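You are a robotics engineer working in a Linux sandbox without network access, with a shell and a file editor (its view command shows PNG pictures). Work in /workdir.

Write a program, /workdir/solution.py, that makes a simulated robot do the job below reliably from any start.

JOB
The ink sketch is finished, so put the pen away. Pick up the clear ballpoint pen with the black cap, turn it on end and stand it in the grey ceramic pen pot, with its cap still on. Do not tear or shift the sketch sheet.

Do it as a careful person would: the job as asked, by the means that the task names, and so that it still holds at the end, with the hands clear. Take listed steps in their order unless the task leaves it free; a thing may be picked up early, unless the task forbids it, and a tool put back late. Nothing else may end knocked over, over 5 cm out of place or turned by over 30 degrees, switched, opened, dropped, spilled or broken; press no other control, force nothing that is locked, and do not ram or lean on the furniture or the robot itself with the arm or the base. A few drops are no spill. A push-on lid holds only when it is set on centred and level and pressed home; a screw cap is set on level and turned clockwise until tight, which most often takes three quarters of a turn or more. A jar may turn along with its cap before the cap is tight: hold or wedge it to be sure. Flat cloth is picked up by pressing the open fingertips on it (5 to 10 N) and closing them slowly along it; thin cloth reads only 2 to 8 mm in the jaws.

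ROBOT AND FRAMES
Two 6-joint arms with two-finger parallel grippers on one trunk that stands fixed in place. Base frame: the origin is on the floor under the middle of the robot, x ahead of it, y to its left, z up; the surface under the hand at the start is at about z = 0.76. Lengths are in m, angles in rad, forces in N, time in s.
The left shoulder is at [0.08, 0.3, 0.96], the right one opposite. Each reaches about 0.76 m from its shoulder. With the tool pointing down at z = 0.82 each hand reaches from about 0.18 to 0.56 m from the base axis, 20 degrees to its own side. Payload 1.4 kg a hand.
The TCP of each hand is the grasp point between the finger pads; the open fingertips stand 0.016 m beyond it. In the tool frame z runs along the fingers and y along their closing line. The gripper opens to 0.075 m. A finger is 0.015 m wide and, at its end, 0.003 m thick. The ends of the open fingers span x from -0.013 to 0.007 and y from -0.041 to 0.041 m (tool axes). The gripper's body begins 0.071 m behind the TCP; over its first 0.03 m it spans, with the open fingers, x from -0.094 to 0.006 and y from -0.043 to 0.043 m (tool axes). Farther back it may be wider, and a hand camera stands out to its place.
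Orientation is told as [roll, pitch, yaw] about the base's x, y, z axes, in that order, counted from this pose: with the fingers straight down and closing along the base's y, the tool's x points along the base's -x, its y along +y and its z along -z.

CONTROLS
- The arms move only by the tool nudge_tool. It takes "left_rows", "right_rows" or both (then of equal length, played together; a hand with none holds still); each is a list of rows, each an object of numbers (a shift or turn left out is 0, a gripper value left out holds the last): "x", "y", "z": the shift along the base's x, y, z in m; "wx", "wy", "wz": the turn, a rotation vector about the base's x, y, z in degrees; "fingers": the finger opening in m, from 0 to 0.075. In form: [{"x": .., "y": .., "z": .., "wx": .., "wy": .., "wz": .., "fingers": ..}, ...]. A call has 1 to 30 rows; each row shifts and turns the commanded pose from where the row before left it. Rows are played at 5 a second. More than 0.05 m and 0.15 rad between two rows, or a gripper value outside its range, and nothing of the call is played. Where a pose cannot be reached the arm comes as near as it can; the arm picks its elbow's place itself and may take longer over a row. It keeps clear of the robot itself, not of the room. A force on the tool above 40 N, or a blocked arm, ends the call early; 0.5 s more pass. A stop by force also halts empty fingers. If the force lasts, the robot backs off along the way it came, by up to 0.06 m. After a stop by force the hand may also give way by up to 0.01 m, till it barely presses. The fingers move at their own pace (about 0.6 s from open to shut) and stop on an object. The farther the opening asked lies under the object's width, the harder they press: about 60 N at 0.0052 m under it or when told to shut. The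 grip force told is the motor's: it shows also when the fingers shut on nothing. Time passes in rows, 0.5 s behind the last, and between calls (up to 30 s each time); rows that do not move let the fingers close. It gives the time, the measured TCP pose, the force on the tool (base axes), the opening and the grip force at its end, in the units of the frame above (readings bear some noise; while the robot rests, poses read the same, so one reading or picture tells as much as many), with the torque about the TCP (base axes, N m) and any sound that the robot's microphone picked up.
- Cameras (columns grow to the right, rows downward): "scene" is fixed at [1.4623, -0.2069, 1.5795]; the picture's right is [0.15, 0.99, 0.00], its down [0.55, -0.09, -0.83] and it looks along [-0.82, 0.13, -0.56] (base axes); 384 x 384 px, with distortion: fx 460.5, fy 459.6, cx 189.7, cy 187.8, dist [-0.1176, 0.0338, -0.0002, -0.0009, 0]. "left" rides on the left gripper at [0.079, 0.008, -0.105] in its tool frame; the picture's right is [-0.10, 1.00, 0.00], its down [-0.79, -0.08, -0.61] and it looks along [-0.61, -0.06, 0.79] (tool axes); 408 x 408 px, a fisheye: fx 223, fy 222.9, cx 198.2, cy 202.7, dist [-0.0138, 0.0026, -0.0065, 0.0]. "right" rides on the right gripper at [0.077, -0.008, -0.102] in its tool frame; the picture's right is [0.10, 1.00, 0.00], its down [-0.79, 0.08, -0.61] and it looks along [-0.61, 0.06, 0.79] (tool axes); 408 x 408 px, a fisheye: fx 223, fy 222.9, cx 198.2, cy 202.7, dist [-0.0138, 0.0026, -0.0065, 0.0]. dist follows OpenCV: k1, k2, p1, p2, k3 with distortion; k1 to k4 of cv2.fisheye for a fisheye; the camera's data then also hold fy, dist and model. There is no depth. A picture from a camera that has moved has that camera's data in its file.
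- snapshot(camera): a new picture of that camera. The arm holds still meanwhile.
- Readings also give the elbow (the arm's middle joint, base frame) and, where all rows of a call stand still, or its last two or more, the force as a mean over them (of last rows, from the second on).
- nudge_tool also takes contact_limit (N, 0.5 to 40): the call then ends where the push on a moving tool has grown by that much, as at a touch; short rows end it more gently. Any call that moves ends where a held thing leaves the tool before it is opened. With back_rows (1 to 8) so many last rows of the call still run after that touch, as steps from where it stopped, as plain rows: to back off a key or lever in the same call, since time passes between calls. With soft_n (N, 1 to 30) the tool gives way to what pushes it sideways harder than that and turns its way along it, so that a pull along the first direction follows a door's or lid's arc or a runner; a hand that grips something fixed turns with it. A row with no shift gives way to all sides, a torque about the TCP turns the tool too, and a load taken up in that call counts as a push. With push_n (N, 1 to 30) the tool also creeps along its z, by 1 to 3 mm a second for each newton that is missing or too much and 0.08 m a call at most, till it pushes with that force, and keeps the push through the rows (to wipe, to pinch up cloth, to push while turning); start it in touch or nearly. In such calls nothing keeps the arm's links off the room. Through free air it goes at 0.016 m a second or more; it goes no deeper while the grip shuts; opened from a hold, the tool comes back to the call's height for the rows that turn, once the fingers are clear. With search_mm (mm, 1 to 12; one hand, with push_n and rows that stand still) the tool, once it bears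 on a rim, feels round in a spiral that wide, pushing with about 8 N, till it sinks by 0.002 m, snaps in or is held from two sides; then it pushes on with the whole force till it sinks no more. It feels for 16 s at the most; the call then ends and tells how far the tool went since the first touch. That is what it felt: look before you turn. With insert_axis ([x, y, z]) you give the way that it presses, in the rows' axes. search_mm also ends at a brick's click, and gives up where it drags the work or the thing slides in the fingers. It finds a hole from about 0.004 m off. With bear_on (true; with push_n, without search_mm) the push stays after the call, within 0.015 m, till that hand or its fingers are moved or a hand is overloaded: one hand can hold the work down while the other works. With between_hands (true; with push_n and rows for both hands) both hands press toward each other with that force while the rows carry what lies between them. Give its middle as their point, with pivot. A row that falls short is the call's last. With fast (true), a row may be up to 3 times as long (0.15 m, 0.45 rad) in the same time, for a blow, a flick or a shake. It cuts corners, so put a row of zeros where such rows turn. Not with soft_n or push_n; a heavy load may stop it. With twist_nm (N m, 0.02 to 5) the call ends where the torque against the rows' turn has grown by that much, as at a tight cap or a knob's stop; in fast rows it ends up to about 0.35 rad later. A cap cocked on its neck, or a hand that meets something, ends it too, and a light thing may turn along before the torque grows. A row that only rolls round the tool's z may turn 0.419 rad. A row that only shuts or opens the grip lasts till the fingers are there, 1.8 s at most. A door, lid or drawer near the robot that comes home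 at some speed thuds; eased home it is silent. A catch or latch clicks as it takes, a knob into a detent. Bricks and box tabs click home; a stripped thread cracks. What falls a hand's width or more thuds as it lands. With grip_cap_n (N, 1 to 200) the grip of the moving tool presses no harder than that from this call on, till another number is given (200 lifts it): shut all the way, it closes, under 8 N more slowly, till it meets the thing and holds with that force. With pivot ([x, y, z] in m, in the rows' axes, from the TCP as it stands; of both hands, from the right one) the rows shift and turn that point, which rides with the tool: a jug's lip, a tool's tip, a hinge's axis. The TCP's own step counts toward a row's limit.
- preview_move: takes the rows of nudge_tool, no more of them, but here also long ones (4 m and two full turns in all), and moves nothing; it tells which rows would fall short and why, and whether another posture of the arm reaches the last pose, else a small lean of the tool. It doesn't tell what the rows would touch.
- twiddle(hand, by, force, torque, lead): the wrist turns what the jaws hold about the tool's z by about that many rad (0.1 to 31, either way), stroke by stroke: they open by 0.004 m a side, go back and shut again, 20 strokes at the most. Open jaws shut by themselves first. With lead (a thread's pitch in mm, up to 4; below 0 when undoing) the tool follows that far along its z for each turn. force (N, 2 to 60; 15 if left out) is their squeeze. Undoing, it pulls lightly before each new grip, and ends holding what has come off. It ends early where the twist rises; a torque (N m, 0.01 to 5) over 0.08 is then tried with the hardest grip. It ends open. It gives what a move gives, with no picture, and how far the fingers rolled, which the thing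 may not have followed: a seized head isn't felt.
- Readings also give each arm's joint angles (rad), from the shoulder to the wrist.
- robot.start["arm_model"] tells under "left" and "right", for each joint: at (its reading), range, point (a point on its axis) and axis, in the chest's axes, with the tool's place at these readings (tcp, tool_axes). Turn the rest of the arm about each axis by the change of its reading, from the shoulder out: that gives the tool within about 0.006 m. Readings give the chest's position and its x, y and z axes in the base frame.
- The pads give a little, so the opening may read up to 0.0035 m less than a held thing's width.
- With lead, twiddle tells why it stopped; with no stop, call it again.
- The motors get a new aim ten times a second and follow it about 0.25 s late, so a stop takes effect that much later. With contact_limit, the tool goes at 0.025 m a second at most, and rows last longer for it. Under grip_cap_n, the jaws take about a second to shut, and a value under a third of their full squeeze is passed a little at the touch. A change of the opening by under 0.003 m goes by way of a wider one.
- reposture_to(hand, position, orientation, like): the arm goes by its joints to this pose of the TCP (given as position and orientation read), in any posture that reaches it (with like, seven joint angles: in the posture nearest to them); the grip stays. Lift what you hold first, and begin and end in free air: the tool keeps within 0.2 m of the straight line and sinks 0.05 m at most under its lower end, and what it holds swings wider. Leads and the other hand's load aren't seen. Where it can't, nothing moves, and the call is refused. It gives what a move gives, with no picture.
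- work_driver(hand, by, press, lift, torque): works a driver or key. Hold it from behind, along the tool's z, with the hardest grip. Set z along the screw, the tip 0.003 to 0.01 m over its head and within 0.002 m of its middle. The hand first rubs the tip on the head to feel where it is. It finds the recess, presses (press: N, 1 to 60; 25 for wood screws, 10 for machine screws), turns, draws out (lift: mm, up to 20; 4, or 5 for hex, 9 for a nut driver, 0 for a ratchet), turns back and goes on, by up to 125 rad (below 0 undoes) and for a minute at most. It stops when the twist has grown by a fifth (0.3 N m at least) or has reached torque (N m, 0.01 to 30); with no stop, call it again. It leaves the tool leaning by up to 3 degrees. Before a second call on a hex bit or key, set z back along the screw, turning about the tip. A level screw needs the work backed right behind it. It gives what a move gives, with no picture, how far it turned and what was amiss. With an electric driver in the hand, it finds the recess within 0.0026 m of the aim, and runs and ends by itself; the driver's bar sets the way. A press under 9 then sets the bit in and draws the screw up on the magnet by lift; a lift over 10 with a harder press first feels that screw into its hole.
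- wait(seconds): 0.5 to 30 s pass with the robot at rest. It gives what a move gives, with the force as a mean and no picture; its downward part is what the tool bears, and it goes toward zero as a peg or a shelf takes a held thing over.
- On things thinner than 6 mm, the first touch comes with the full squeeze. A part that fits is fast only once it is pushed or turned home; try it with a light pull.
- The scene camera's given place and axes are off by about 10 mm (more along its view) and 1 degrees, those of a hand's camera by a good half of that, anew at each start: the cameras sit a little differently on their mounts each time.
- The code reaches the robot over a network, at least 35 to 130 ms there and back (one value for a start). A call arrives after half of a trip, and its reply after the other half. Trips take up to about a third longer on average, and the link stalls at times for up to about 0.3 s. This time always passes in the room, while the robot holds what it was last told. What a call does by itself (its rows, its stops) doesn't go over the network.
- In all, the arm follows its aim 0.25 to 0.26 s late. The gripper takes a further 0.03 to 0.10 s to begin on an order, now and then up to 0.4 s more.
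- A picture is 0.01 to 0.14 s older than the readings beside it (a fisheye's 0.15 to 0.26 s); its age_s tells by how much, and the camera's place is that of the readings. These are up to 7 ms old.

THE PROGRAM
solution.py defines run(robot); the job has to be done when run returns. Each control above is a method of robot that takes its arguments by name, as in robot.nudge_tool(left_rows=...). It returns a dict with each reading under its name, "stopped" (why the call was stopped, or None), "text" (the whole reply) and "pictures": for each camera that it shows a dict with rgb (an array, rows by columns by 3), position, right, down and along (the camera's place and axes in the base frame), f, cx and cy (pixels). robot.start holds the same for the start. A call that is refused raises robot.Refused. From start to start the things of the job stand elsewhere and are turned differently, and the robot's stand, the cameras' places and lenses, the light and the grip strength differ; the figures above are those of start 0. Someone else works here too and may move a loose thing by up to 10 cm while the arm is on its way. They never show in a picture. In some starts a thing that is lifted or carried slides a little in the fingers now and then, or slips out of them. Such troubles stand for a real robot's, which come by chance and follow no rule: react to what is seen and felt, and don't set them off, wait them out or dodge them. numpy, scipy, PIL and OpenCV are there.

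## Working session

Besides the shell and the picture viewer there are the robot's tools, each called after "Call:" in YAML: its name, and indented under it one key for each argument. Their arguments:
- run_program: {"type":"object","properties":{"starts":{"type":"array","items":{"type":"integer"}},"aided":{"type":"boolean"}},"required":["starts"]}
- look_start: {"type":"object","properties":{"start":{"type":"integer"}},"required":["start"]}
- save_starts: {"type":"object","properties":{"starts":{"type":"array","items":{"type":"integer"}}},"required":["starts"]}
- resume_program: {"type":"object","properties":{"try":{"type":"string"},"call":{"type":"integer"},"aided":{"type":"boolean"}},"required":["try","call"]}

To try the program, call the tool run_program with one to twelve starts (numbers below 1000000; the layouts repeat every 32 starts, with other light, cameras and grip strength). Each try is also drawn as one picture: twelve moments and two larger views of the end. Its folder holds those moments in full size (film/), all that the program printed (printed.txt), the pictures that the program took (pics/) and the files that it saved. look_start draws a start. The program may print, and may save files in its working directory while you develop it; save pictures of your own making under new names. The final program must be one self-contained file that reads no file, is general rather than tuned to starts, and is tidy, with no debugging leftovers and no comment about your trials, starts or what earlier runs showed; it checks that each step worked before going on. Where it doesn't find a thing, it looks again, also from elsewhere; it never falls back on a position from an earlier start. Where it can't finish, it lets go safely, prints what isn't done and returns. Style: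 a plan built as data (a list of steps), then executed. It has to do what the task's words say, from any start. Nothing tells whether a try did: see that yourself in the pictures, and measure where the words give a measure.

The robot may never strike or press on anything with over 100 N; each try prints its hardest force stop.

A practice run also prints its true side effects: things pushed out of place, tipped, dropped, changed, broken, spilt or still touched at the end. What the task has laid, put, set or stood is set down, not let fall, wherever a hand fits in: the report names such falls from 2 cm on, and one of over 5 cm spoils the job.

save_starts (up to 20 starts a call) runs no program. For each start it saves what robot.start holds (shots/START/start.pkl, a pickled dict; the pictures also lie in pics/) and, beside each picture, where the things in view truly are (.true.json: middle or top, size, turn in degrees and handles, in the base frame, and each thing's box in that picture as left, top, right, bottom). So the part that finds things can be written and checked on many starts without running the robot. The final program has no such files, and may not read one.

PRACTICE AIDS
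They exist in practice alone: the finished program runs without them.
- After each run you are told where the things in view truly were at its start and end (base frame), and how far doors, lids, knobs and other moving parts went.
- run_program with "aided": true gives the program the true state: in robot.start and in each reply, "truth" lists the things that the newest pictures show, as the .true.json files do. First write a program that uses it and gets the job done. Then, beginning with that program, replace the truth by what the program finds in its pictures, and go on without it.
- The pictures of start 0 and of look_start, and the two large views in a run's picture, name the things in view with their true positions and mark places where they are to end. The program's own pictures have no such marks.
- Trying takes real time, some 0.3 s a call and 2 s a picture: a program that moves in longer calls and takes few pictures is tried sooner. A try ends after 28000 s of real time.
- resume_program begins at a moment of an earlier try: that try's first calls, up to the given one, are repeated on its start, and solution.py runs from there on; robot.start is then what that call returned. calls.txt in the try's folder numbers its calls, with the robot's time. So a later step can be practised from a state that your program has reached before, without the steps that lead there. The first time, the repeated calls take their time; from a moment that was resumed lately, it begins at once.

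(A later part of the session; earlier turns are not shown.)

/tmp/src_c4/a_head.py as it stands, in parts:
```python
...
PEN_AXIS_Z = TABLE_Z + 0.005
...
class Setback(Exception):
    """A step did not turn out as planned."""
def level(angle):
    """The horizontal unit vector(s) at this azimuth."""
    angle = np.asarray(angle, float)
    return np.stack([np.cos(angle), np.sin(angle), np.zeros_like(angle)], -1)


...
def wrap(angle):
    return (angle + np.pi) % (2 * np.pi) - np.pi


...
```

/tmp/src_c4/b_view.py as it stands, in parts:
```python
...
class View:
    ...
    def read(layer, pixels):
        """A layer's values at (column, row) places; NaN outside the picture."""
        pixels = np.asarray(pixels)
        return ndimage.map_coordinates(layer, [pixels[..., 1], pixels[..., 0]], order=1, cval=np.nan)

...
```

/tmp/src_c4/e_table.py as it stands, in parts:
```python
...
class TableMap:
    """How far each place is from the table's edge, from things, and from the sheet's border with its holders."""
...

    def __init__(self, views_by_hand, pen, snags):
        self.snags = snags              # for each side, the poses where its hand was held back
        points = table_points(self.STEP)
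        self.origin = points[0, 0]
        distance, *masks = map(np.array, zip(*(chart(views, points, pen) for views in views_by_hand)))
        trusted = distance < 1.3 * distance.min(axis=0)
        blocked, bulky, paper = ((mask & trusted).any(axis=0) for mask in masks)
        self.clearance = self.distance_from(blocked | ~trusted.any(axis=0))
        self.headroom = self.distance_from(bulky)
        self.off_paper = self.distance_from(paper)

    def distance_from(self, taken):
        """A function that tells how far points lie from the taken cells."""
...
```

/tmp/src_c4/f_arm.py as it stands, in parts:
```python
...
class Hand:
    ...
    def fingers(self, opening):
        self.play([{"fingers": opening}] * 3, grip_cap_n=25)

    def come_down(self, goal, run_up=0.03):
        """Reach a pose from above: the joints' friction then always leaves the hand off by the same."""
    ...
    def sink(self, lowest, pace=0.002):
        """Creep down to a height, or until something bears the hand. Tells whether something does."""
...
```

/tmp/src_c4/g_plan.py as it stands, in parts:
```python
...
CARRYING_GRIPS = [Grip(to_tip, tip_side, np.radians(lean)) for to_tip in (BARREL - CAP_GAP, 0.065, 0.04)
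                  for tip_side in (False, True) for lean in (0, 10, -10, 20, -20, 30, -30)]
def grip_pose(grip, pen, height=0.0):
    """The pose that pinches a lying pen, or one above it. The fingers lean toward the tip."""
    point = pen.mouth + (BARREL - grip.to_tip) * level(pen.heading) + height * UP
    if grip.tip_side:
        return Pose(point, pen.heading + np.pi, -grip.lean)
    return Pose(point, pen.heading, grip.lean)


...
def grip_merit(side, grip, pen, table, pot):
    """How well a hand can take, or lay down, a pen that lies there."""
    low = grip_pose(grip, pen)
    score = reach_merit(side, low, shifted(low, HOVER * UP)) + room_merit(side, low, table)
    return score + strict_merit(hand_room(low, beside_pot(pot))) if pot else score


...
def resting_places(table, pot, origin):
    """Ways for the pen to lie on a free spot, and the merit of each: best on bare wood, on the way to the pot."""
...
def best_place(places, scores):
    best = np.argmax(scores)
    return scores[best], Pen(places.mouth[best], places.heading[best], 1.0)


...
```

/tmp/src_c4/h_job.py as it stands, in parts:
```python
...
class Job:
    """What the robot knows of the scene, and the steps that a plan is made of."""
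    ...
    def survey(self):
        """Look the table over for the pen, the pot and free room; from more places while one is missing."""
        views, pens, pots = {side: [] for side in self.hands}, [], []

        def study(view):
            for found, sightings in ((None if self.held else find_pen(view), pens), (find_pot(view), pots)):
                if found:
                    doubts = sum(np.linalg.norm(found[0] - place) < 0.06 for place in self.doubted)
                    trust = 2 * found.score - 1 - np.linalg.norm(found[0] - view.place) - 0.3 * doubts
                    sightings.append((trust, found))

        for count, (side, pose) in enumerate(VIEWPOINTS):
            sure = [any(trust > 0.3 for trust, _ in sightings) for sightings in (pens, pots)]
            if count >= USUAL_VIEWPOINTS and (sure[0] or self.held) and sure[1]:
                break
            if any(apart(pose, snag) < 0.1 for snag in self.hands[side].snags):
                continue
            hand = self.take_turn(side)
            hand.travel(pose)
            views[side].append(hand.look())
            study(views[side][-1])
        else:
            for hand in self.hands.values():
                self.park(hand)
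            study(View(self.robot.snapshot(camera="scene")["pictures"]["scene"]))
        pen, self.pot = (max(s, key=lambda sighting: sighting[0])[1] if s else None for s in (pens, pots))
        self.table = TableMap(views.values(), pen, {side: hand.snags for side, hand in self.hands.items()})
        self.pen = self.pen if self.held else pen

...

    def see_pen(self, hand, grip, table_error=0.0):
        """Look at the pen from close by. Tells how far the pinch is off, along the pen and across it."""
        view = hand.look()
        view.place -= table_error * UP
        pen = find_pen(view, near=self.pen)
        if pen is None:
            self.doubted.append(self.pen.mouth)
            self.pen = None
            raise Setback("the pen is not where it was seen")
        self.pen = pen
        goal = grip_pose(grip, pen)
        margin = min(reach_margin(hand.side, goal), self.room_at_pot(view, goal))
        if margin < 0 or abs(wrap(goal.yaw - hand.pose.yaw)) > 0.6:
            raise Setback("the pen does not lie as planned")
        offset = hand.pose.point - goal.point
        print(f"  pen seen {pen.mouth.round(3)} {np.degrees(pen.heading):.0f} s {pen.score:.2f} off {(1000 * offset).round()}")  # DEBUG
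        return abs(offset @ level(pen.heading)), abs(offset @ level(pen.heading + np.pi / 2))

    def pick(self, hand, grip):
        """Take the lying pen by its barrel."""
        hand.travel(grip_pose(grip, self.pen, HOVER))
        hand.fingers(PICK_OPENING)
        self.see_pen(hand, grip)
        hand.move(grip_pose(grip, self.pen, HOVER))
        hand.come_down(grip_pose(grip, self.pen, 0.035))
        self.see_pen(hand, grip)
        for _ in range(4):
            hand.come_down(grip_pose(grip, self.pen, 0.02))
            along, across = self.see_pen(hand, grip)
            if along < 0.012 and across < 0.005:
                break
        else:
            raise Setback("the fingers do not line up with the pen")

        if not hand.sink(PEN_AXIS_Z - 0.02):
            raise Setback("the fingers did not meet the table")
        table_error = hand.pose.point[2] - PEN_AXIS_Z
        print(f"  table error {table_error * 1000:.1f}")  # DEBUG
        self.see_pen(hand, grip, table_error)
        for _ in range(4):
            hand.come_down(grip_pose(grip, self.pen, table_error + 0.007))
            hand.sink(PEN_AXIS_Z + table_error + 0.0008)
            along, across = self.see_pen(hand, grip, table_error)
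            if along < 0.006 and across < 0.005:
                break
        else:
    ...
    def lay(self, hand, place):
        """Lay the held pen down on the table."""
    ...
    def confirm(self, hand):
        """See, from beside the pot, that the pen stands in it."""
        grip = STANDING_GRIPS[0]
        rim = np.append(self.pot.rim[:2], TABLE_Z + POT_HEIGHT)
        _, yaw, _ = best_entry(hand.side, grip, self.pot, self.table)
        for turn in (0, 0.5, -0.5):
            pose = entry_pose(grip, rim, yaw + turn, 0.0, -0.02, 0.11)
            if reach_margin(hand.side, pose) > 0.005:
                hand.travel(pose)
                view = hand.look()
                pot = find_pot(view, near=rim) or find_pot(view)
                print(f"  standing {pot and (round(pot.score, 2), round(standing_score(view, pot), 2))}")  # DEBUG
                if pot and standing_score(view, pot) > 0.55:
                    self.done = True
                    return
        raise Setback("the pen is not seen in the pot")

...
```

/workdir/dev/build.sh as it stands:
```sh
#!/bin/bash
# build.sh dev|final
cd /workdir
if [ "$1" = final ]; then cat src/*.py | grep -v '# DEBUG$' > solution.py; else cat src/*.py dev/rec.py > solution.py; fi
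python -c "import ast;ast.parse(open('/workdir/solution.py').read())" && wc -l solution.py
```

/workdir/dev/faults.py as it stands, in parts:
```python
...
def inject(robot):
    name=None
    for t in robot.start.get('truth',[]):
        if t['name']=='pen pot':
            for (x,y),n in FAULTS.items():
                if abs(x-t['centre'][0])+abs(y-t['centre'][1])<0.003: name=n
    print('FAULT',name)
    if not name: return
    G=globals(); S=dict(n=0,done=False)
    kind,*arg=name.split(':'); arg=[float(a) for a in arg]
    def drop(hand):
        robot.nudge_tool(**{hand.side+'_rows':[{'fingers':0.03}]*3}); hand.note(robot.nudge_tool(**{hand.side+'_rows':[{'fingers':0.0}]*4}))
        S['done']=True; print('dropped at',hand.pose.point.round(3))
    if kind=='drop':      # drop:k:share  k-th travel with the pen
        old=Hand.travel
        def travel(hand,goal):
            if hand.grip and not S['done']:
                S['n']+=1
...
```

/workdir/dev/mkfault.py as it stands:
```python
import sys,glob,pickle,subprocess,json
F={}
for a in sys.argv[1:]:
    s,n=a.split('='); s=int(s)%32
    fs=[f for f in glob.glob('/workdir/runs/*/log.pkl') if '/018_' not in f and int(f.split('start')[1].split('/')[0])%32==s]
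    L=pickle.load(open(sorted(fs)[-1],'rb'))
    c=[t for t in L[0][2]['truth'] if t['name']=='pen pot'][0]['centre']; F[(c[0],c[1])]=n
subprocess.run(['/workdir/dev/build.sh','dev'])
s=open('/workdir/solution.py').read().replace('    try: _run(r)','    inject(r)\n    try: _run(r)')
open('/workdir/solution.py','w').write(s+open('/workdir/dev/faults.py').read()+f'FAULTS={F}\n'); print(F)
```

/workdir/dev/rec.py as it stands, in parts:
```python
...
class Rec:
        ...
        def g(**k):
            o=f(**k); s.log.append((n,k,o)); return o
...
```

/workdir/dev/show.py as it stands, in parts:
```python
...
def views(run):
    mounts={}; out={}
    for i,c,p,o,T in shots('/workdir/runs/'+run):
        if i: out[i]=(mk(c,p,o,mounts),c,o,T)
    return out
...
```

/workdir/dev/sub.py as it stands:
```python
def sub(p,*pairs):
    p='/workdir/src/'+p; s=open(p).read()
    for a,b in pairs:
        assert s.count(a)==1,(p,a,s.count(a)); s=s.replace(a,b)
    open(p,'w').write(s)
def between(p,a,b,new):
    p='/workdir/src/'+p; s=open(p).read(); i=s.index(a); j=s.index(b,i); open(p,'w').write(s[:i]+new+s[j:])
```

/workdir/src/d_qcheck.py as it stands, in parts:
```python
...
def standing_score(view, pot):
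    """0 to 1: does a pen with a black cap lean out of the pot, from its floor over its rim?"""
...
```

```bash
cd /workdir/dev && cat > /tmp/p8.py <<'E'
import sys; sys.path.insert(0,'/workdir/dev')
from sub import *
sub('h_job.py',
("if pot and standing_score(view, pot) > 0.55:","if pot and standing_score(view, pot) > 0.7:"),
("""        self.table = TableMap(views.values(), pen, {side: hand.snags for side, hand in self.hands.items()})
""","""        snags = {side: hand.snags for side, hand in self.hands.items()}
        self.table = TableMap(views.values(), pen, snags, earlier=self.table)
"""),
("""    def pick(self, hand, grip):
""","""    def line_up(self, hand, grip, approach, most_along, table_error=0.0):
        \"\"\"Repeat an approach until a look shows the pen between the open fingers.\"\"\"
        for slack in (0, 0, 0.002, 0.004):
            approach()
            along, across = self.see_pen(hand, grip, table_error)
            if along < most_along + slack and across < 0.005 + slack:
                return
        hand.snags.append(hand.pose)
        raise Setback("the fingers do not line up with the pen")

    def pick(self, hand, grip):
"""),
("""        for _ in range(4):
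            hand.come_down(grip_pose(grip, self.pen, 0.02))
            along, across = self.see_pen(hand, grip)
            if along < 0.012 and across < 0.005:
                break
        else:
            raise Setback("the fingers do not line up with the pen")
""","""        self.line_up(hand, grip, lambda: hand.come_down(grip_pose(grip, self.pen, 0.02)), 0.012)
"""),
("""        for _ in range(4):
            hand.come_down(grip_pose(grip, self.pen, table_error + 0.007))
            hand.sink(PEN_AXIS_Z + table_error + 0.0008)
            along, across = self.see_pen(hand, grip, table_error)
            if along < 0.006 and across < 0.005:
                break
        else:
            raise Setback("the fingers do not line up with the pen")

        hand.fingers(0.0)
        if not hand.holds_pen:
""","""
        def straddle():
            hand.come_down(grip_pose(grip, self.pen, table_error + 0.007))
            hand.sink(PEN_AXIS_Z + table_error + 0.0008)

        self.line_up(hand, grip, straddle, 0.006, table_error)
        hand.fingers(0.0)
        if not hand.holds_pen:
            self.doubt_pen()
"""),
("""            self.doubted.append(self.pen.mouth)
            self.pen = None
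            raise Setback("the pen is not where it was seen")
""","""            self.doubt_pen()
            raise Setback("the pen is not where it was seen")
"""),
("""    def see_pen(self, hand, grip, table_error=0.0):
""","""    def doubt_pen(self):
        self.doubted.append(self.pen.mouth)
        self.pen = None

    def see_pen(self, hand, grip, table_error=0.0):
"""))
sub('e_table.py',
("def __init__(self, views_by_hand, pen, snags):","def __init__(self, views_by_hand, pen, snags, earlier):"),
("""        self.clearance = self.distance_from(blocked | ~trusted.any(axis=0))
        self.headroom = self.distance_from(bulky)
""","""        self.bulky = bulky | earlier.bulky if earlier else bulky
        self.clearance = self.distance_from(blocked | self.bulky | ~trusted.any(axis=0))
        self.headroom = self.distance_from(self.bulky)
"""))
E
python /tmp/p8.py; sed -n '/def doubt_pen/,/def lay/p' ../src/h_job.py; cat t_map.py
```

```text
    def doubt_pen(self):
        self.doubted.append(self.pen.mouth)
        self.pen = None

    def see_pen(self, hand, grip, table_error=0.0):
        """Look at the pen from close by. Tells how far the pinch is off, along the pen and across it."""
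        view = hand.look()
        view.place -= table_error * UP
        pen = find_pen(view, near=self.pen)
        if pen is None:
            self.doubt_pen()
            raise Setback("the pen is not where it was seen")
        self.pen = pen
        goal = grip_pose(grip, pen)
        margin = min(reach_margin(hand.side, goal), self.room_at_pot(view, goal))
        if margin < 0 or abs(wrap(goal.yaw - hand.pose.yaw)) > 0.6:
            raise Setback("the pen does not lie as planned")
        offset = hand.pose.point - goal.point
        print(f"  pen seen {pen.mouth.round(3)} {np.degrees(pen.heading):.0f} s {pen.score:.2f} off {(1000 * offset).round()}")  # DEBUG
        return abs(offset @ level(pen.heading)), abs(offset @ level(pen.heading + np.pi / 2))

    def line_up(self, hand, grip, approach, most_along, table_error=0.0):
        """Repeat an approach until a look shows the pen between the open fingers."""
        for slack in (0, 0, 0.002, 0.004):
            approach()
            along, across = self.see_pen(hand, grip, table_error)
            if along < most_along + slack and across < 0.005 + slack:
                return
        hand.snags.append(hand.pose)
        raise Setback("the fingers do not line up with the pen")

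    def pick(self, hand, grip):
        """Take the lying pen by its barrel."""
        hand.travel(grip_pose(grip, self.pen, HOVER))
        hand.fingers(PICK_OPENING)
        self.see_pen(hand, grip)
        hand.move(grip_pose(grip, self.pen, HOVER))
        hand.come_down(grip_pose(grip, self.pen, 0.035))
        self.see_pen(hand, grip)
        self.line_up(hand, grip, lambda: hand.come_down(grip_pose(grip, self.pen, 0.02)), 0.012)

        if not hand.sink(PEN_AXIS_Z - 0.02):
            raise Setback("the fingers did not meet the table")
        table_error = hand.pose.point[2] - PEN_AXIS_Z
        print(f"  table error {table_error * 1000:.1f}")  # DEBUG
        self.see_pen(hand, grip, table_error)

        def straddle():
            hand.come_down(grip_pose(grip, self.pen, table_error + 0.007))
            hand.sink(PEN_AXIS_Z + table_error + 0.0008)

        self.line_up(hand, grip, straddle, 0.006, table_error)
        hand.fingers(0.0)
        if not hand.holds_pen:
            self.doubt_pen()
            raise Setback("the fingers did not close on the pen")
        hand.grip = grip
        hand.lift(0.05, pace=0.01)
        hand.look()  # DEBUG

    def lay(self, hand, place):
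from show import *
def cell(table,p): return tuple(map(int,((np.asarray(p)-table.origin)[1::-1]/table.STEP).round()))
def mapim(table,views,pen=None,place=None,T=None):
    P=table_points(table.STEP); best=np.full(P.shape[:2],9.); im=np.zeros(P.shape,np.uint8)
    for v in views:
        c=np.stack([v.sample(v.rgb[...,k].astype(np.float32),P) for k in range(3)],-1); d=np.linalg.norm(P-v.place,axis=-1)
        m=np.isfinite(c[...,0])&(d<np.minimum(best,.6)); best[m]=d[m]; im[m]=c[m]
    im2=im.copy(); z=table.clearance(P)==0; im2[z]=im2[z]//2+np.uint8([100,0,0]); im2[table.headroom(P)==0]=(0,0,255)
    z=table.off_paper(P)==0; im2[z]=im2[z]//2+np.uint8([0,80,80])
    for p,col in((pen,(0,255,0)),(place,(255,0,255))):
        if p is not None: cv2.line(im2,cell(table,p.mouth-CAP*level(p.heading)),cell(table,p.mouth+BARREL*level(p.heading)),col)
    for t in (T or {}).values():
        if 'magnet' in t['name'] or 'nut' in t['name']: cv2.circle(im2,cell(table,t['centre']),1,(255,255,0),-1)
    return cv2.resize(np.vstack([im[::-1,::-1][50:],im2[::-1,::-1][50:]]),None,fx=1.6,fy=1.6)
def survey(r):
    V=views(r); first=int(open(f'/workdir/runs/{r}/notes.txt').read()[1:].split(']')[0]); vs=[x[0] for i,x in V.items() if i<=first]
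    pens=[(p.score-np.linalg.norm(p.mouth-v.place),p) for v in vs for p in [find_pen(v)] if p]
    pots=[(p.score-np.linalg.norm(p.rim-v.place),p) for v in vs for p in [find_pot(v)] if p]
    if os.environ.get('TR'): print(r,[(round(t,2),p.mouth[:2].round(2)) for t,p in pens],[round(t,2) for t,p in pots])
    return vs,max(pens,key=lambda s:s[0])[1],max(pots,key=lambda s:s[0])[1],list(V.values())[2][3]
if __name__=='__main__':
  ims=[]
  for r in sys.argv[1:]:
    vs,pen,pot,T=survey(r)
    table=TableMap([vs[:2],vs[2:]],pen,{'left':[],'right':[]}); plan=make_plan(pen,pot,table,None,False); pl=plan[1].details.get('place'); print(r,[(s.side[0],g.to_tip,g.tip_side,round(np.degrees(g.lean))) for s in plan[:3] for g in [s.details.get('grip')] if g],pl and (pl.mouth[:2],round(np.degrees(pl.heading)),'clear %.3f'%table.clearance(pl.mouth+np.linspace(-CAP,BARREL,9)[:,None]*level(pl.heading)).min(),'reach',[round(float(reach_margin(s.side,grip_pose(s.details['grip'],pl))),3) for s in (plan[0],plan[2])]))
    ims.append(mapim(table,vs,pen,plan[1].details.get('place'),T))
  sheet(ims,3)
```

```bash
cd /workdir/dev && python - <<'E'
s=open('faults.py').read()
s=s.replace("    kind,*arg=name.split(':')","    if name.startswith('flat'):\n        G['CARRYING_GRIPS']=[g for g in CARRYING_GRIPS if g.tip_side and g.lean<-0.3 and g.to_tip<0.08]; name=name[4:]\n    kind,*arg=name.split(':')")
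open('faults.py','w').write(s)
E
sed -i "s/if '\/018_' not in f and/if f.split('\/')[-2][:3] in ('012','015','016','017','022','023') and/" mkfault.py; python mkfault.py 2=drop:2:0.5 10=flat 14=flat 21=flatdrop:1:0.9 6=drop:1:0.2 12=drop:2:0.3
```

```text
Traceback (most recent call last):
  File "/workdir/dev/mkfault.py", line 6, in <module>
    L=pickle.load(open(sorted(fs)[-1],'rb'))
                       ~~~~~~~~~~^^^^
IndexError: list index out of range
```

```bash
cd /workdir/dev && ls ../runs/0{12,15,16,17,22,23}_*/log.pkl | sed 's/.*start//; s/\/.*//' | awk '{print $1%32}' | sort -n | uniq | tr '\n' ' '; python mkfault.py 2=drop:2:0.5 16=flat 14=flat 21=flatdrop:1:0.9 18=drop:1:0.2 19=drop:2:0.3
```

```text
2 3 4 5 6 7 9 10 11 13 14 15 16 17 18 19 20 21 22 23 1225 solution.py
{(0.721, -0.24): 'drop:2:0.5', (0.574, -0.237): 'flat', (0.492, -0.267): 'flat', (0.595, -0.235): 'flatdrop:1:0.9', (0.45, -0.277): 'drop:1:0.2', (0.567, -0.259): 'drop:2:0.3'}
```

Call:
run_program:
  starts: [2,16,14,21,18,19]
  aided: true

```text
start 2: the program ran to its end; ended at 375 s after 285 calls; force stops 0; side effects: none; picture: runs/024_start2/film.png
truly, at the start (base frame, m): ballpoint pen middle [0.562, 0.141, 0.765], turned -51.0 degrees; pen pot middle [0.721, -0.24, 0.805], turned 167.0 degrees; model stand middle [0.569, 0.639, 0.43], turned 0.0 degrees; curtain ring middle [0.395, 0.435, 0.839], slid to -0.0 (shut 0.0, open -0.094); curtain ring middle [0.353, 0.435, 0.839], slid to -0.0 (shut 0.0, open -0.056); curtain ring middle [0.455, 0.435, 0.839], slid to 0.0 (shut 0.0, open -0.15); curtain ring middle [0.31, 0.435, 0.839], slid to -0.0 (shut 0.0, open -0.017); wing nut middle [0.383, -0.12, 0.816], turned 0.0 degrees; curtain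 ring middle [0.535, 0.435, 0.839], slid to 0.0 (shut 0.0, open -0.226); washer middle [0.383, -0.12, 0.804], turned 0.0 degrees; washer middle [0.383, -0.12, 0.802], turned 0.0 degrees; hex lock nut middle [0.383, -0.12, 0.797], turned 0.0 degrees; block magnet middle [0.51, 0.19, 0.763], turned 3.0 degrees; pen cap middle [0.534, 0.207, 0.766], turned -50.0 degrees; block magnet middle [0.514, -0.137, 0.763], turned 24.0 degrees; curtain ring middle [0.618, 0.435, 0.839], slid to 0.0 (shut 0.0, open -0.305)
truly, at the end (base frame, m): ballpoint pen middle [0.712, -0.245, 0.826], turned -88.0 degrees; pen pot middle [0.721, -0.24, 0.805], turned 166.0 degrees; model stand middle [0.569, 0.639, 0.43], turned 0.0 degrees; curtain ring middle [0.31, 0.435, 0.839], slid to -0.0 (shut 0.0, open -0.017); curtain ring middle [0.353, 0.435, 0.839], slid to -0.0 (shut 0.0, open -0.056); curtain ring middle [0.395, 0.435, 0.839], slid to -0.0 (shut 0.0, open -0.094); curtain ring middle [0.455, 0.435, 0.839], slid to 0.0 (shut 0.0, open -0.15); wing nut middle [0.383, -0.12, 0.816], turned 0.0 degrees; curtain ring middle [0.535, 0.435, 0.839], slid to 0.0 (shut 0.0, open -0.226); pen cap middle [0.677, -0.259, 0.887], turned -88.0 degrees; pebble middle [0.545, 0.665, 0.917], turned 40.0 degrees; model turntable middle [0.5, 0.699, 0.901], turned to 0.0 degrees (shut 0.0, open 90.0)
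truly, parts that move: curtain ring slides from 0 (shut) to -94 (open) mm: -0 at the start, -0 to -0 on the way, -0 at the end; curtain ring slides from 0 (shut) to -56 (open) mm: -0 at the start, -0 to -0 on the way, -0 at the end; curtain ring slides from 0 (shut) to -150 (open) mm: 0 at the start, 0 to 0 on the way, 0 at the end; curtain ring slides from 0 (shut) to -17 (open) mm: -0 at the start, -0 to -0 on the way, -0 at the end; curtain ring slides from 0 (shut) to -226 (open) mm: 0 at the start, 0 to 0 on the way, 0 at the end; curtain ring slides from 0 (shut) to -305 (open) mm: 0 at the start, 0 to 0 on the way, 0 at the end; model turntable turns from 0 (shut) to 90 (open) degrees: 0 at the start, 0 to 0 on the way, 0 at the end; curtain ring slides from 0 (shut) to -379 (open) mm: 0 at the start, 0 to 0 on the way, 0 at the end
FAULT drop:2:0.5
dropped at [ 0.416 -0.144  0.963]
setback: held thing left
setback: something is in the right hand's way
the pen stands in the pot

start 16: the program ran to its end; ended at 543 s after 235 calls; force stops 0; side effects: none; picture: runs/024_start16/film.png
truly, at the start (base frame, m): ballpoint pen middle [0.462, 0.141, 0.765], turned -51.0 degrees; pen pot middle [0.574, -0.237, 0.805], turned -110.0 degrees; model stand middle [0.469, 0.639, 0.43], turned 0.0 degrees; curtain ring middle [0.435, 0.435, 0.839], slid to 0.0 (shut 0.0, open -0.226); curtain ring middle [0.355, 0.435, 0.839], slid to 0.0 (shut 0.0, open -0.15); pen cap middle [0.434, 0.207, 0.766], turned -50.0 degrees; block magnet middle [0.41, 0.19, 0.763], turned 3.0 degrees; curtain ring middle [0.295, 0.435, 0.839], slid to -0.0 (shut 0.0, open -0.094); curtain ring middle [0.253, 0.435, 0.839], slid to -0.0 (shut 0.0, open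 -0.056); block magnet middle [0.414, -0.137, 0.763], turned 24.0 degrees; wing nut middle [0.283, -0.12, 0.816], turned 0.0 degrees; washer middle [0.283, -0.12, 0.804], turned 0.0 degrees; washer middle [0.283, -0.12, 0.802], turned 0.0 degrees; hex lock nut middle [0.283, -0.12, 0.797], turned 0.0 degrees; curtain ring middle [0.596, 0.435, 0.839], slid to 0.0 (shut 0.0, open -0.379); push pin middle [0.645, 0.197, 0.773], turned 0.0 degrees
truly, at the end (base frame, m): ballpoint pen middle [0.462, 0.141, 0.765], turned -51.0 degrees; pen pot middle [0.574, -0.237, 0.805], turned -110.0 degrees; model stand middle [0.469, 0.639, 0.43], turned 0.0 degrees; curtain ring middle [0.295, 0.435, 0.839], slid to -0.0 (shut 0.0, open -0.094); curtain ring middle [0.355, 0.435, 0.839], slid to 0.0 (shut 0.0, open -0.15); curtain ring middle [0.253, 0.435, 0.839], slid to -0.0 (shut 0.0, open -0.056); curtain ring middle [0.21, 0.435, 0.839], slid to -0.0 (shut 0.0, open -0.017); curtain ring middle [0.435, 0.435, 0.839], slid to 0.0 (shut 0.0, open -0.226); curtain ring middle [0.518, 0.435, 0.839], slid to 0.0 (shut 0.0, open -0.305); wing nut middle [0.283, -0.12, 0.816], turned 0.0 degrees; pen cap middle [0.434, 0.207, 0.766], turned -50.0 degrees; block magnet middle [0.41, 0.19, 0.763], turned 3.0 degrees; washer middle [0.283, -0.12, 0.804], turned 0.0 degrees; washer middle [0.283, -0.12, 0.802], turned 0.0 degrees; hex lock nut middle [0.283, -0.12, 0.797], turned 0.0 degrees; curtain ring middle [0.596, 0.435, 0.839], slid to 0.0 (shut 0.0, open -0.379)
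truly, parts that move: curtain ring slides from 0 (shut) to -226 (open) mm: 0 at the start, 0 to 0 on the way, 0 at the end; curtain ring slides from 0 (shut) to -150 (open) mm: 0 at the start, 0 to 0 on the way, 0 at the end; curtain ring slides from 0 (shut) to -94 (open) mm: -0 at the start, -0 to -0 on the way, -0 at the end; curtain ring slides from 0 (shut) to -56 (open) mm: -0 at the start, -0 to -0 on the way, -0 at the end; curtain ring slides from 0 (shut) to -379 (open) mm: 0 at the start, 0 to 0 on the way, 0 at the end; curtain ring slides from 0 (shut) to -305 (open) mm: 0 at the start, 0 to 0 on the way, 0 at the end; model turntable turns from 0 (shut) to 90 (open) degrees: 0 at the start, 0 to 0 on the way, 0 at the end; curtain ring slides from 0 (shut) to -17 (open) mm: -0 at the start, -0 to -0 on the way, -0 at the end
FAULT flat
setback: no way to take the pen to the pot was found
setback: no way to take the pen to the pot was found
setback: no way to take the pen to the pot was found
setback: no way to take the pen to the pot was found
setback: no way to take the pen to the pot was found
setback: no way to take the pen to the pot was found
setback: the pen is not where it was seen
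setback: the pen is not where it was seen
setback: no way to take the pen to the pot was found
setback: no way to take the pen to the pot was found
not done: the pen does not stand in the pot

start 14: the program ran to its end; ended at 522 s after 235 calls; force stops 0; side effects: none; picture: runs/024_start14/film.png
truly, at the start (base frame, m): ballpoint pen middle [0.562, 0.091, 0.765], turned -51.0 degrees; pen pot middle [0.492, -0.267, 0.805], turned 98.0 degrees; model stand middle [0.569, 0.589, 0.43], turned 0.0 degrees; curtain ring middle [0.395, 0.385, 0.839], slid to -0.0 (shut 0.0, open -0.094); curtain ring middle [0.353, 0.385, 0.839], slid to -0.0 (shut 0.0, open -0.056); curtain ring middle [0.455, 0.385, 0.839], slid to 0.0 (shut 0.0, open -0.15); curtain ring middle [0.31, 0.385, 0.839], slid to -0.0 (shut 0.0, open -0.017); wing nut middle [0.383, -0.17, 0.816], turned 0.0 degrees; washer middle [0.383, -0.17, 0.804], turned 0.0 degrees; washer middle [0.383, -0.17, 0.802], turned 0.0 degrees; hex lock nut middle [0.383, -0.17, 0.797], turned 0.0 degrees; curtain ring middle [0.535, 0.385, 0.839], slid to 0.0 (shut 0.0, open -0.226); block magnet middle [0.514, -0.187, 0.763], turned 24.0 degrees; pen cap middle [0.534, 0.157, 0.766], turned -50.0 degrees; block magnet middle [0.51, 0.14, 0.763], turned 3.0 degrees; curtain ring middle [0.618, 0.385, 0.839], slid to 0.0 (shut 0.0, open -0.305)
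truly, at the end (base frame, m): ballpoint pen middle [0.562, 0.091, 0.765], turned -51.0 degrees; pen pot middle [0.492, -0.267, 0.805], turned 98.0 degrees; model stand middle [0.569, 0.589, 0.43], turned 0.0 degrees; curtain ring middle [0.31, 0.385, 0.839], slid to -0.0 (shut 0.0, open -0.017); curtain ring middle [0.353, 0.385, 0.839], slid to -0.0 (shut 0.0, open -0.056); curtain ring middle [0.395, 0.385, 0.839], slid to -0.0 (shut 0.0, open -0.094); curtain ring middle [0.455, 0.385, 0.839], slid to 0.0 (shut 0.0, open -0.15); wing nut middle [0.383, -0.17, 0.816], turned 0.0 degrees; curtain ring middle [0.535, 0.385, 0.839], slid to 0.0 (shut 0.0, open -0.226); curtain ring middle [0.618, 0.385, 0.839], slid to 0.0 (shut 0.0, open -0.305); block magnet middle [0.51, 0.14, 0.763], turned 3.0 degrees; pen cap middle [0.534, 0.157, 0.766], turned -50.0 degrees; pebble middle [0.545, 0.615, 0.917], turned 40.0 degrees; model turntable middle [0.5, 0.649, 0.901], turned to 0.0 degrees (shut 0.0, open 90.0); plaster cube middle [0.47, 0.685, 0.937], turned 25.0 degrees; curtain ring middle [0.696, 0.385, 0.839], slid to 0.0 (shut 0.0, open -0.379)
truly, parts that move: curtain ring slides from 0 (shut) to -94 (open) mm: -0 at the start, -0 to -0 on the way, -0 at the end; curtain ring slides from 0 (shut) to -56 (open) mm: -0 at the start, -0 to -0 on the way, -0 at the end; curtain ring slides from 0 (shut) to -150 (open) mm: 0 at the start, 0 to 0 on the way, 0 at the end; curtain ring slides from 0 (shut) to -17 (open) mm: -0 at the start, -0 to -0 on the way, -0 at the end; curtain ring slides from 0 (shut) to -226 (open) mm: 0 at the start, 0 to 0 on the way, 0 at the end; curtain ring slides from 0 (shut) to -305 (open) mm: 0 at the start, 0 to 0 on the way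, 0 at the end; model turntable turns from 0 (shut) to 90 (open) degrees: 0 at the start, 0 to 0 on the way, 0 at the end; curtain ring slides from 0 (shut) to -379 (open) mm: 0 at the start, 0 to 0 on the way, 0 at the end
FAULT flat
setback: no way to take the pen to the pot was found
setback: no way to take the pen to the pot was found
setback: no way to take the pen to the pot was found
setback: no way to take the pen to the pot was found
setback: no way to take the pen to the pot was found
setback: no way to take the pen to the pot was found
setback: no way to take the pen to the pot was found
setback: no way to take the pen to the pot was found
setback: no way to take the pen to the pot was found
setback: no way to take the pen to the pot was found
not done: the pen does not stand in the pot

start 21: the program ran to its end; ended at 517 s after 229 calls; force stops 0; side effects: none; picture: runs/024_start21/film.png
truly, at the start (base frame, m): ballpoint pen middle [0.562, 0.141, 0.765], turned -51.0 degrees; pen pot middle [0.595, -0.235, 0.805], turned -82.0 degrees; model stand middle [0.569, 0.639, 0.43], turned 0.0 degrees; curtain ring middle [0.395, 0.435, 0.839], slid to -0.0 (shut 0.0, open -0.094); curtain ring middle [0.353, 0.435, 0.839], slid to -0.0 (shut 0.0, open -0.056); curtain ring middle [0.455, 0.435, 0.839], slid to 0.0 (shut 0.0, open -0.15); curtain ring middle [0.31, 0.435, 0.839], slid to -0.0 (shut 0.0, open -0.017); wing nut middle [0.383, -0.12, 0.816], turned 0.0 degrees; block magnet middle [0.51, 0.19, 0.763], turned 3.0 degrees; pen cap middle [0.534, 0.207, 0.766], turned -50.0 degrees; washer middle [0.383, -0.12, 0.804], turned 0.0 degrees; washer middle [0.383, -0.12, 0.802], turned 0.0 degrees; hex lock nut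 middle [0.383, -0.12, 0.797], turned 0.0 degrees; block magnet middle [0.514, -0.137, 0.763], turned 24.0 degrees; block magnet middle [0.507, 0.031, 0.763], turned 76.0 degrees; curtain ring middle [0.696, 0.435, 0.839], slid to 0.0 (shut 0.0, open -0.379)
truly, at the end (base frame, m): ballpoint pen middle [0.562, 0.141, 0.765], turned -51.0 degrees; pen pot middle [0.595, -0.235, 0.805], turned -82.0 degrees; model stand middle [0.569, 0.639, 0.43], turned 0.0 degrees; curtain ring middle [0.31, 0.435, 0.839], slid to -0.0 (shut 0.0, open -0.017); curtain ring middle [0.353, 0.435, 0.839], slid to -0.0 (shut 0.0, open -0.056); curtain ring middle [0.395, 0.435, 0.839], slid to -0.0 (shut 0.0, open -0.094); curtain ring middle [0.455, 0.435, 0.839], slid to 0.0 (shut 0.0, open -0.15); wing nut middle [0.383, -0.12, 0.816], turned 0.0 degrees; curtain ring middle [0.535, 0.435, 0.839], slid to 0.0 (shut 0.0, open -0.226); block magnet middle [0.51, 0.19, 0.763], turned 3.0 degrees; pen cap middle [0.534, 0.207, 0.766], turned -50.0 degrees; curtain ring middle [0.618, 0.435, 0.839], slid to 0.0 (shut 0.0, open -0.305); pebble middle [0.545, 0.665, 0.917], turned 40.0 degrees; model turntable middle [0.5, 0.699, 0.901], turned to 0.0 degrees (shut 0.0, open 90.0); curtain ring middle [0.696, 0.435, 0.839], slid to 0.0 (shut 0.0, open -0.379); block magnet middle [0.507, 0.031, 0.763], turned 76.0 degrees
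truly, parts that move: curtain ring slides from 0 (shut) to -94 (open) mm: -0 at the start, -0 to -0 on the way, -0 at the end; curtain ring slides from 0 (shut) to -56 (open) mm: -0 at the start, -0 to -0 on the way, -0 at the end; curtain ring slides from 0 (shut) to -150 (open) mm: 0 at the start, 0 to 0 on the way, 0 at the end; curtain ring slides from 0 (shut) to -17 (open) mm: -0 at the start, -0 to -0 on the way, -0 at the end; curtain ring slides from 0 (shut) to -379 (open) mm: 0 at the start, 0 to 0 on the way, 0 at the end; model turntable turns from 0 (shut) to 90 (open) degrees: 0 at the start, 0 to 0 on the way, 0 at the end; curtain ring slides from 0 (shut) to -226 (open) mm: 0 at the start, 0 to 0 on the way, 0 at the end; curtain ring slides from 0 (shut) to -305 (open) mm: 0 at the start, 0 to 0 on the way, 0 at the end
FAULT flatdrop:1:0.9
setback: no way to take the pen to the pot was found
setback: no way to take the pen to the pot was found
setback: no way to take the pen to the pot was found
setback: no way to take the pen to the pot was found
setback: no way to take the pen to the pot was found
setback: no way to take the pen to the pot was found
setback: no way to take the pen to the pot was found
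setback: no way to take the pen to the pot was found
setback: no way to take the pen to the pot was found
setback: no way to take the pen to the pot was found
not done: the pen does not stand in the pot

start 18: the program ran to its end; ended at 273 s after 197 calls; force stops 0; side effects: none; picture: runs/024_start18/film.png
truly, at the start (base frame, m): ballpoint pen middle [0.512, 0.091, 0.765], turned -51.0 degrees; pen pot middle [0.45, -0.277, 0.805], turned -88.0 degrees; model stand middle [0.519, 0.589, 0.43], turned 0.0 degrees; curtain ring middle [0.405, 0.385, 0.839], slid to 0.0 (shut 0.0, open -0.15); curtain ring middle [0.345, 0.385, 0.839], slid to -0.0 (shut 0.0, open -0.094); curtain ring middle [0.485, 0.385, 0.839], slid to 0.0 (shut 0.0, open -0.226); curtain ring middle [0.303, 0.385, 0.839], slid to -0.0 (shut 0.0, open -0.056); wing nut middle [0.333, -0.17, 0.816], turned 0.0 degrees; washer middle [0.333, -0.17, 0.804], turned 0.0 degrees; washer middle [0.333, -0.17, 0.802], turned 0.0 degrees; curtain ring middle [0.26, 0.385, 0.839], slid to -0.0 (shut 0.0, open -0.017); hex lock nut middle [0.333, -0.17, 0.797], turned 0.0 degrees; block magnet middle [0.464, -0.187, 0.763], turned 24.0 degrees; curtain ring middle [0.568, 0.385, 0.839], slid to 0.0 (shut 0.0, open -0.305); pen cap middle [0.484, 0.157, 0.766], turned -50.0 degrees; block magnet middle [0.46, 0.14, 0.763], turned 3.0 degrees
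truly, at the end (base frame, m): ballpoint pen middle [0.44, -0.282, 0.826], turned 126.0 degrees; pen pot middle [0.45, -0.277, 0.805], turned -88.0 degrees; model stand middle [0.519, 0.589, 0.43], turned 0.0 degrees; pen cap middle [0.401, -0.286, 0.887], turned 126.0 degrees; curtain ring middle [0.303, 0.385, 0.839], slid to -0.0 (shut 0.0, open -0.056); curtain ring middle [0.345, 0.385, 0.839], slid to -0.0 (shut 0.0, open -0.094); curtain ring middle [0.26, 0.385, 0.839], slid to -0.0 (shut 0.0, open -0.017); curtain ring middle [0.405, 0.385, 0.839], slid to 0.0 (shut 0.0, open -0.15); curtain ring middle [0.485, 0.385, 0.839], slid to 0.0 (shut 0.0, open -0.226); wing nut middle [0.333, -0.17, 0.816], turned 0.0 degrees; curtain ring middle [0.568, 0.385, 0.839], slid to 0.0 (shut 0.0, open -0.305); block magnet middle [0.46, 0.139, 0.763], turned 3.0 degrees; pebble middle [0.495, 0.615, 0.917], turned 40.0 degrees; model turntable middle [0.45, 0.649, 0.901], turned to 0.0 degrees (shut 0.0, open 90.0); block magnet middle [0.458, -0.019, 0.763], turned 76.0 degrees; plaster wedge middle [0.714, 0.502, 0.897], turned 15.0 degrees
truly, parts that move: curtain ring slides from 0 (shut) to -150 (open) mm: 0 at the start, 0 to 0 on the way, 0 at the end; curtain ring slides from 0 (shut) to -94 (open) mm: -0 at the start, -0 to -0 on the way, -0 at the end; curtain ring slides from 0 (shut) to -226 (open) mm: 0 at the start, 0 to 0 on the way, 0 at the end; curtain ring slides from 0 (shut) to -56 (open) mm: -0 at the start, -0 to -0 on the way, -0 at the end; curtain ring slides from 0 (shut) to -17 (open) mm: -0 at the start, -0 to -0 on the way, -0 at the end; curtain ring slides from 0 (shut) to -305 (open) mm: 0 at the start, 0 to 0 on the way, 0 at the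 end; curtain ring slides from 0 (shut) to -379 (open) mm: 0 at the start, 0 to 0 on the way, 0 at the end; curtain ring slides from 0 (shut) to -439 (open) mm: 0 at the start, 0 to 0 on the way, 0 at the end
FAULT drop:1:0.2
dropped at [0.503 0.092 0.832]
setback: held thing left
the pen stands in the pot

start 19: the program ran to its end; ended at 281 s after 216 calls; force stops 0; side effects: none; picture: runs/024_start19/film.png
truly, at the start (base frame, m): ballpoint pen middle [0.462, 0.141, 0.765], turned -51.0 degrees; pen pot middle [0.567, -0.259, 0.805], turned -17.0 degrees; model stand middle [0.469, 0.639, 0.43], turned 0.0 degrees; curtain ring middle [0.355, 0.435, 0.839], slid to 0.0 (shut 0.0, open -0.15); curtain ring middle [0.435, 0.435, 0.839], slid to 0.0 (shut 0.0, open -0.226); pen cap middle [0.434, 0.207, 0.766], turned -50.0 degrees; block magnet middle [0.41, 0.19, 0.763], turned 3.0 degrees; curtain ring middle [0.295, 0.435, 0.839], slid to -0.0 (shut 0.0, open -0.094); curtain ring middle [0.253, 0.435, 0.839], slid to -0.0 (shut 0.0, open -0.056); block magnet middle [0.414, -0.137, 0.763], turned 24.0 degrees; wing nut middle [0.283, -0.12, 0.816], turned 0.0 degrees; washer middle [0.283, -0.12, 0.804], turned 0.0 degrees; washer middle [0.283, -0.12, 0.802], turned 0.0 degrees; hex lock nut middle [0.283, -0.12, 0.797], turned 0.0 degrees; push pin middle [0.645, 0.197, 0.773], turned 0.0 degrees; block magnet middle [0.407, 0.031, 0.763], turned 76.0 degrees
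truly, at the end (base frame, m): ballpoint pen middle [0.557, -0.261, 0.826], turned -173.0 degrees; pen pot middle [0.567, -0.259, 0.805], turned -17.0 degrees; model stand middle [0.469, 0.639, 0.43], turned 0.0 degrees; curtain ring middle [0.295, 0.435, 0.839], slid to -0.0 (shut 0.0, open -0.094); curtain ring middle [0.253, 0.435, 0.839], slid to -0.0 (shut 0.0, open -0.056); curtain ring middle [0.355, 0.435, 0.839], slid to 0.0 (shut 0.0, open -0.15); curtain ring middle [0.21, 0.435, 0.839], slid to -0.0 (shut 0.0, open -0.017); pen cap middle [0.519, -0.267, 0.886], turned -173.0 degrees; curtain ring middle [0.435, 0.435, 0.839], slid to 0.0 (shut 0.0, open -0.226); wing nut middle [0.283, -0.12, 0.816], turned 0.0 degrees; washer middle [0.283, -0.12, 0.804], turned 0.0 degrees; washer middle [0.283, -0.12, 0.802], turned 0.0 degrees; hex lock nut middle [0.283, -0.12, 0.797], turned 0.0 degrees; curtain ring middle [0.518, 0.435, 0.839], slid to 0.0 (shut 0.0, open -0.305); block magnet middle [0.41, 0.19, 0.763], turned 3.0 degrees; pebble middle [0.445, 0.665, 0.917], turned 40.0 degrees
truly, parts that move: curtain ring slides from 0 (shut) to -150 (open) mm: 0 at the start, 0 to 0 on the way, 0 at the end; curtain ring slides from 0 (shut) to -226 (open) mm: 0 at the start, 0 to 0 on the way, 0 at the end; curtain ring slides from 0 (shut) to -94 (open) mm: -0 at the start, -0 to -0 on the way, -0 at the end; curtain ring slides from 0 (shut) to -56 (open) mm: -0 at the start, -0 to -0 on the way, -0 at the end; model turntable turns from 0 (shut) to 90 (open) degrees: 0 at the start, 0 to 0 on the way, 0 at the end; curtain ring slides from 0 (shut) to -439 (open) mm: 0 at the start, 0 to 0 on the way, 0 at the end; curtain ring slides from 0 (shut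) to -305 (open) mm: 0 at the start, 0 to 0 on the way, 0 at the end; curtain ring slides from 0 (shut) to -379 (open) mm: 0 at the start, 0 to 0 on the way, 0 at the end
FAULT drop:2:0.3
dropped at [0.314 0.013 0.923]
setback: held thing left
the pen stands in the pot
```

```bash
cd /workdir/dev && cat >> faults.py <<'E'
    if kind=='turn':      # turn:deg:paper  lay the pen tip toward the robot, then only flat grips
        old=Job.stand
        def stand(job,hand):
            if S['done']: return old(job,hand)
            S['done']=True
            places,scores=resting_places(job.table,job.pot,job.pen.mouth)
            on=job.table.off_paper(places.mouth+0.1*level(places.heading))==0
            scores=scores+grip_merit(hand.side,hand.grip,places,job.table,job.pot)-20*np.abs(wrap(places.heading-np.radians(arg[0])))+6*arg[1]*on
            place=best_place(places,scores)[1]; print('turned to',place); job.lay(hand,place)
            G['CARRYING_GRIPS']=[g for g in CARRYING_GRIPS if g.tip_side and g.lean<-0.3 and g.to_tip<0.08]
            raise Setback('injected')
        Job.stand=stand
E
python mkfault.py 16=turn:-160:0 14=turn:160:1 21=turn:180:0
```

```text
1225 solution.py
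{(0.574, -0.237): 'turn:-160:0', (0.492, -0.267): 'turn:160:1', (0.595, -0.235): 'turn:180:0'}
```

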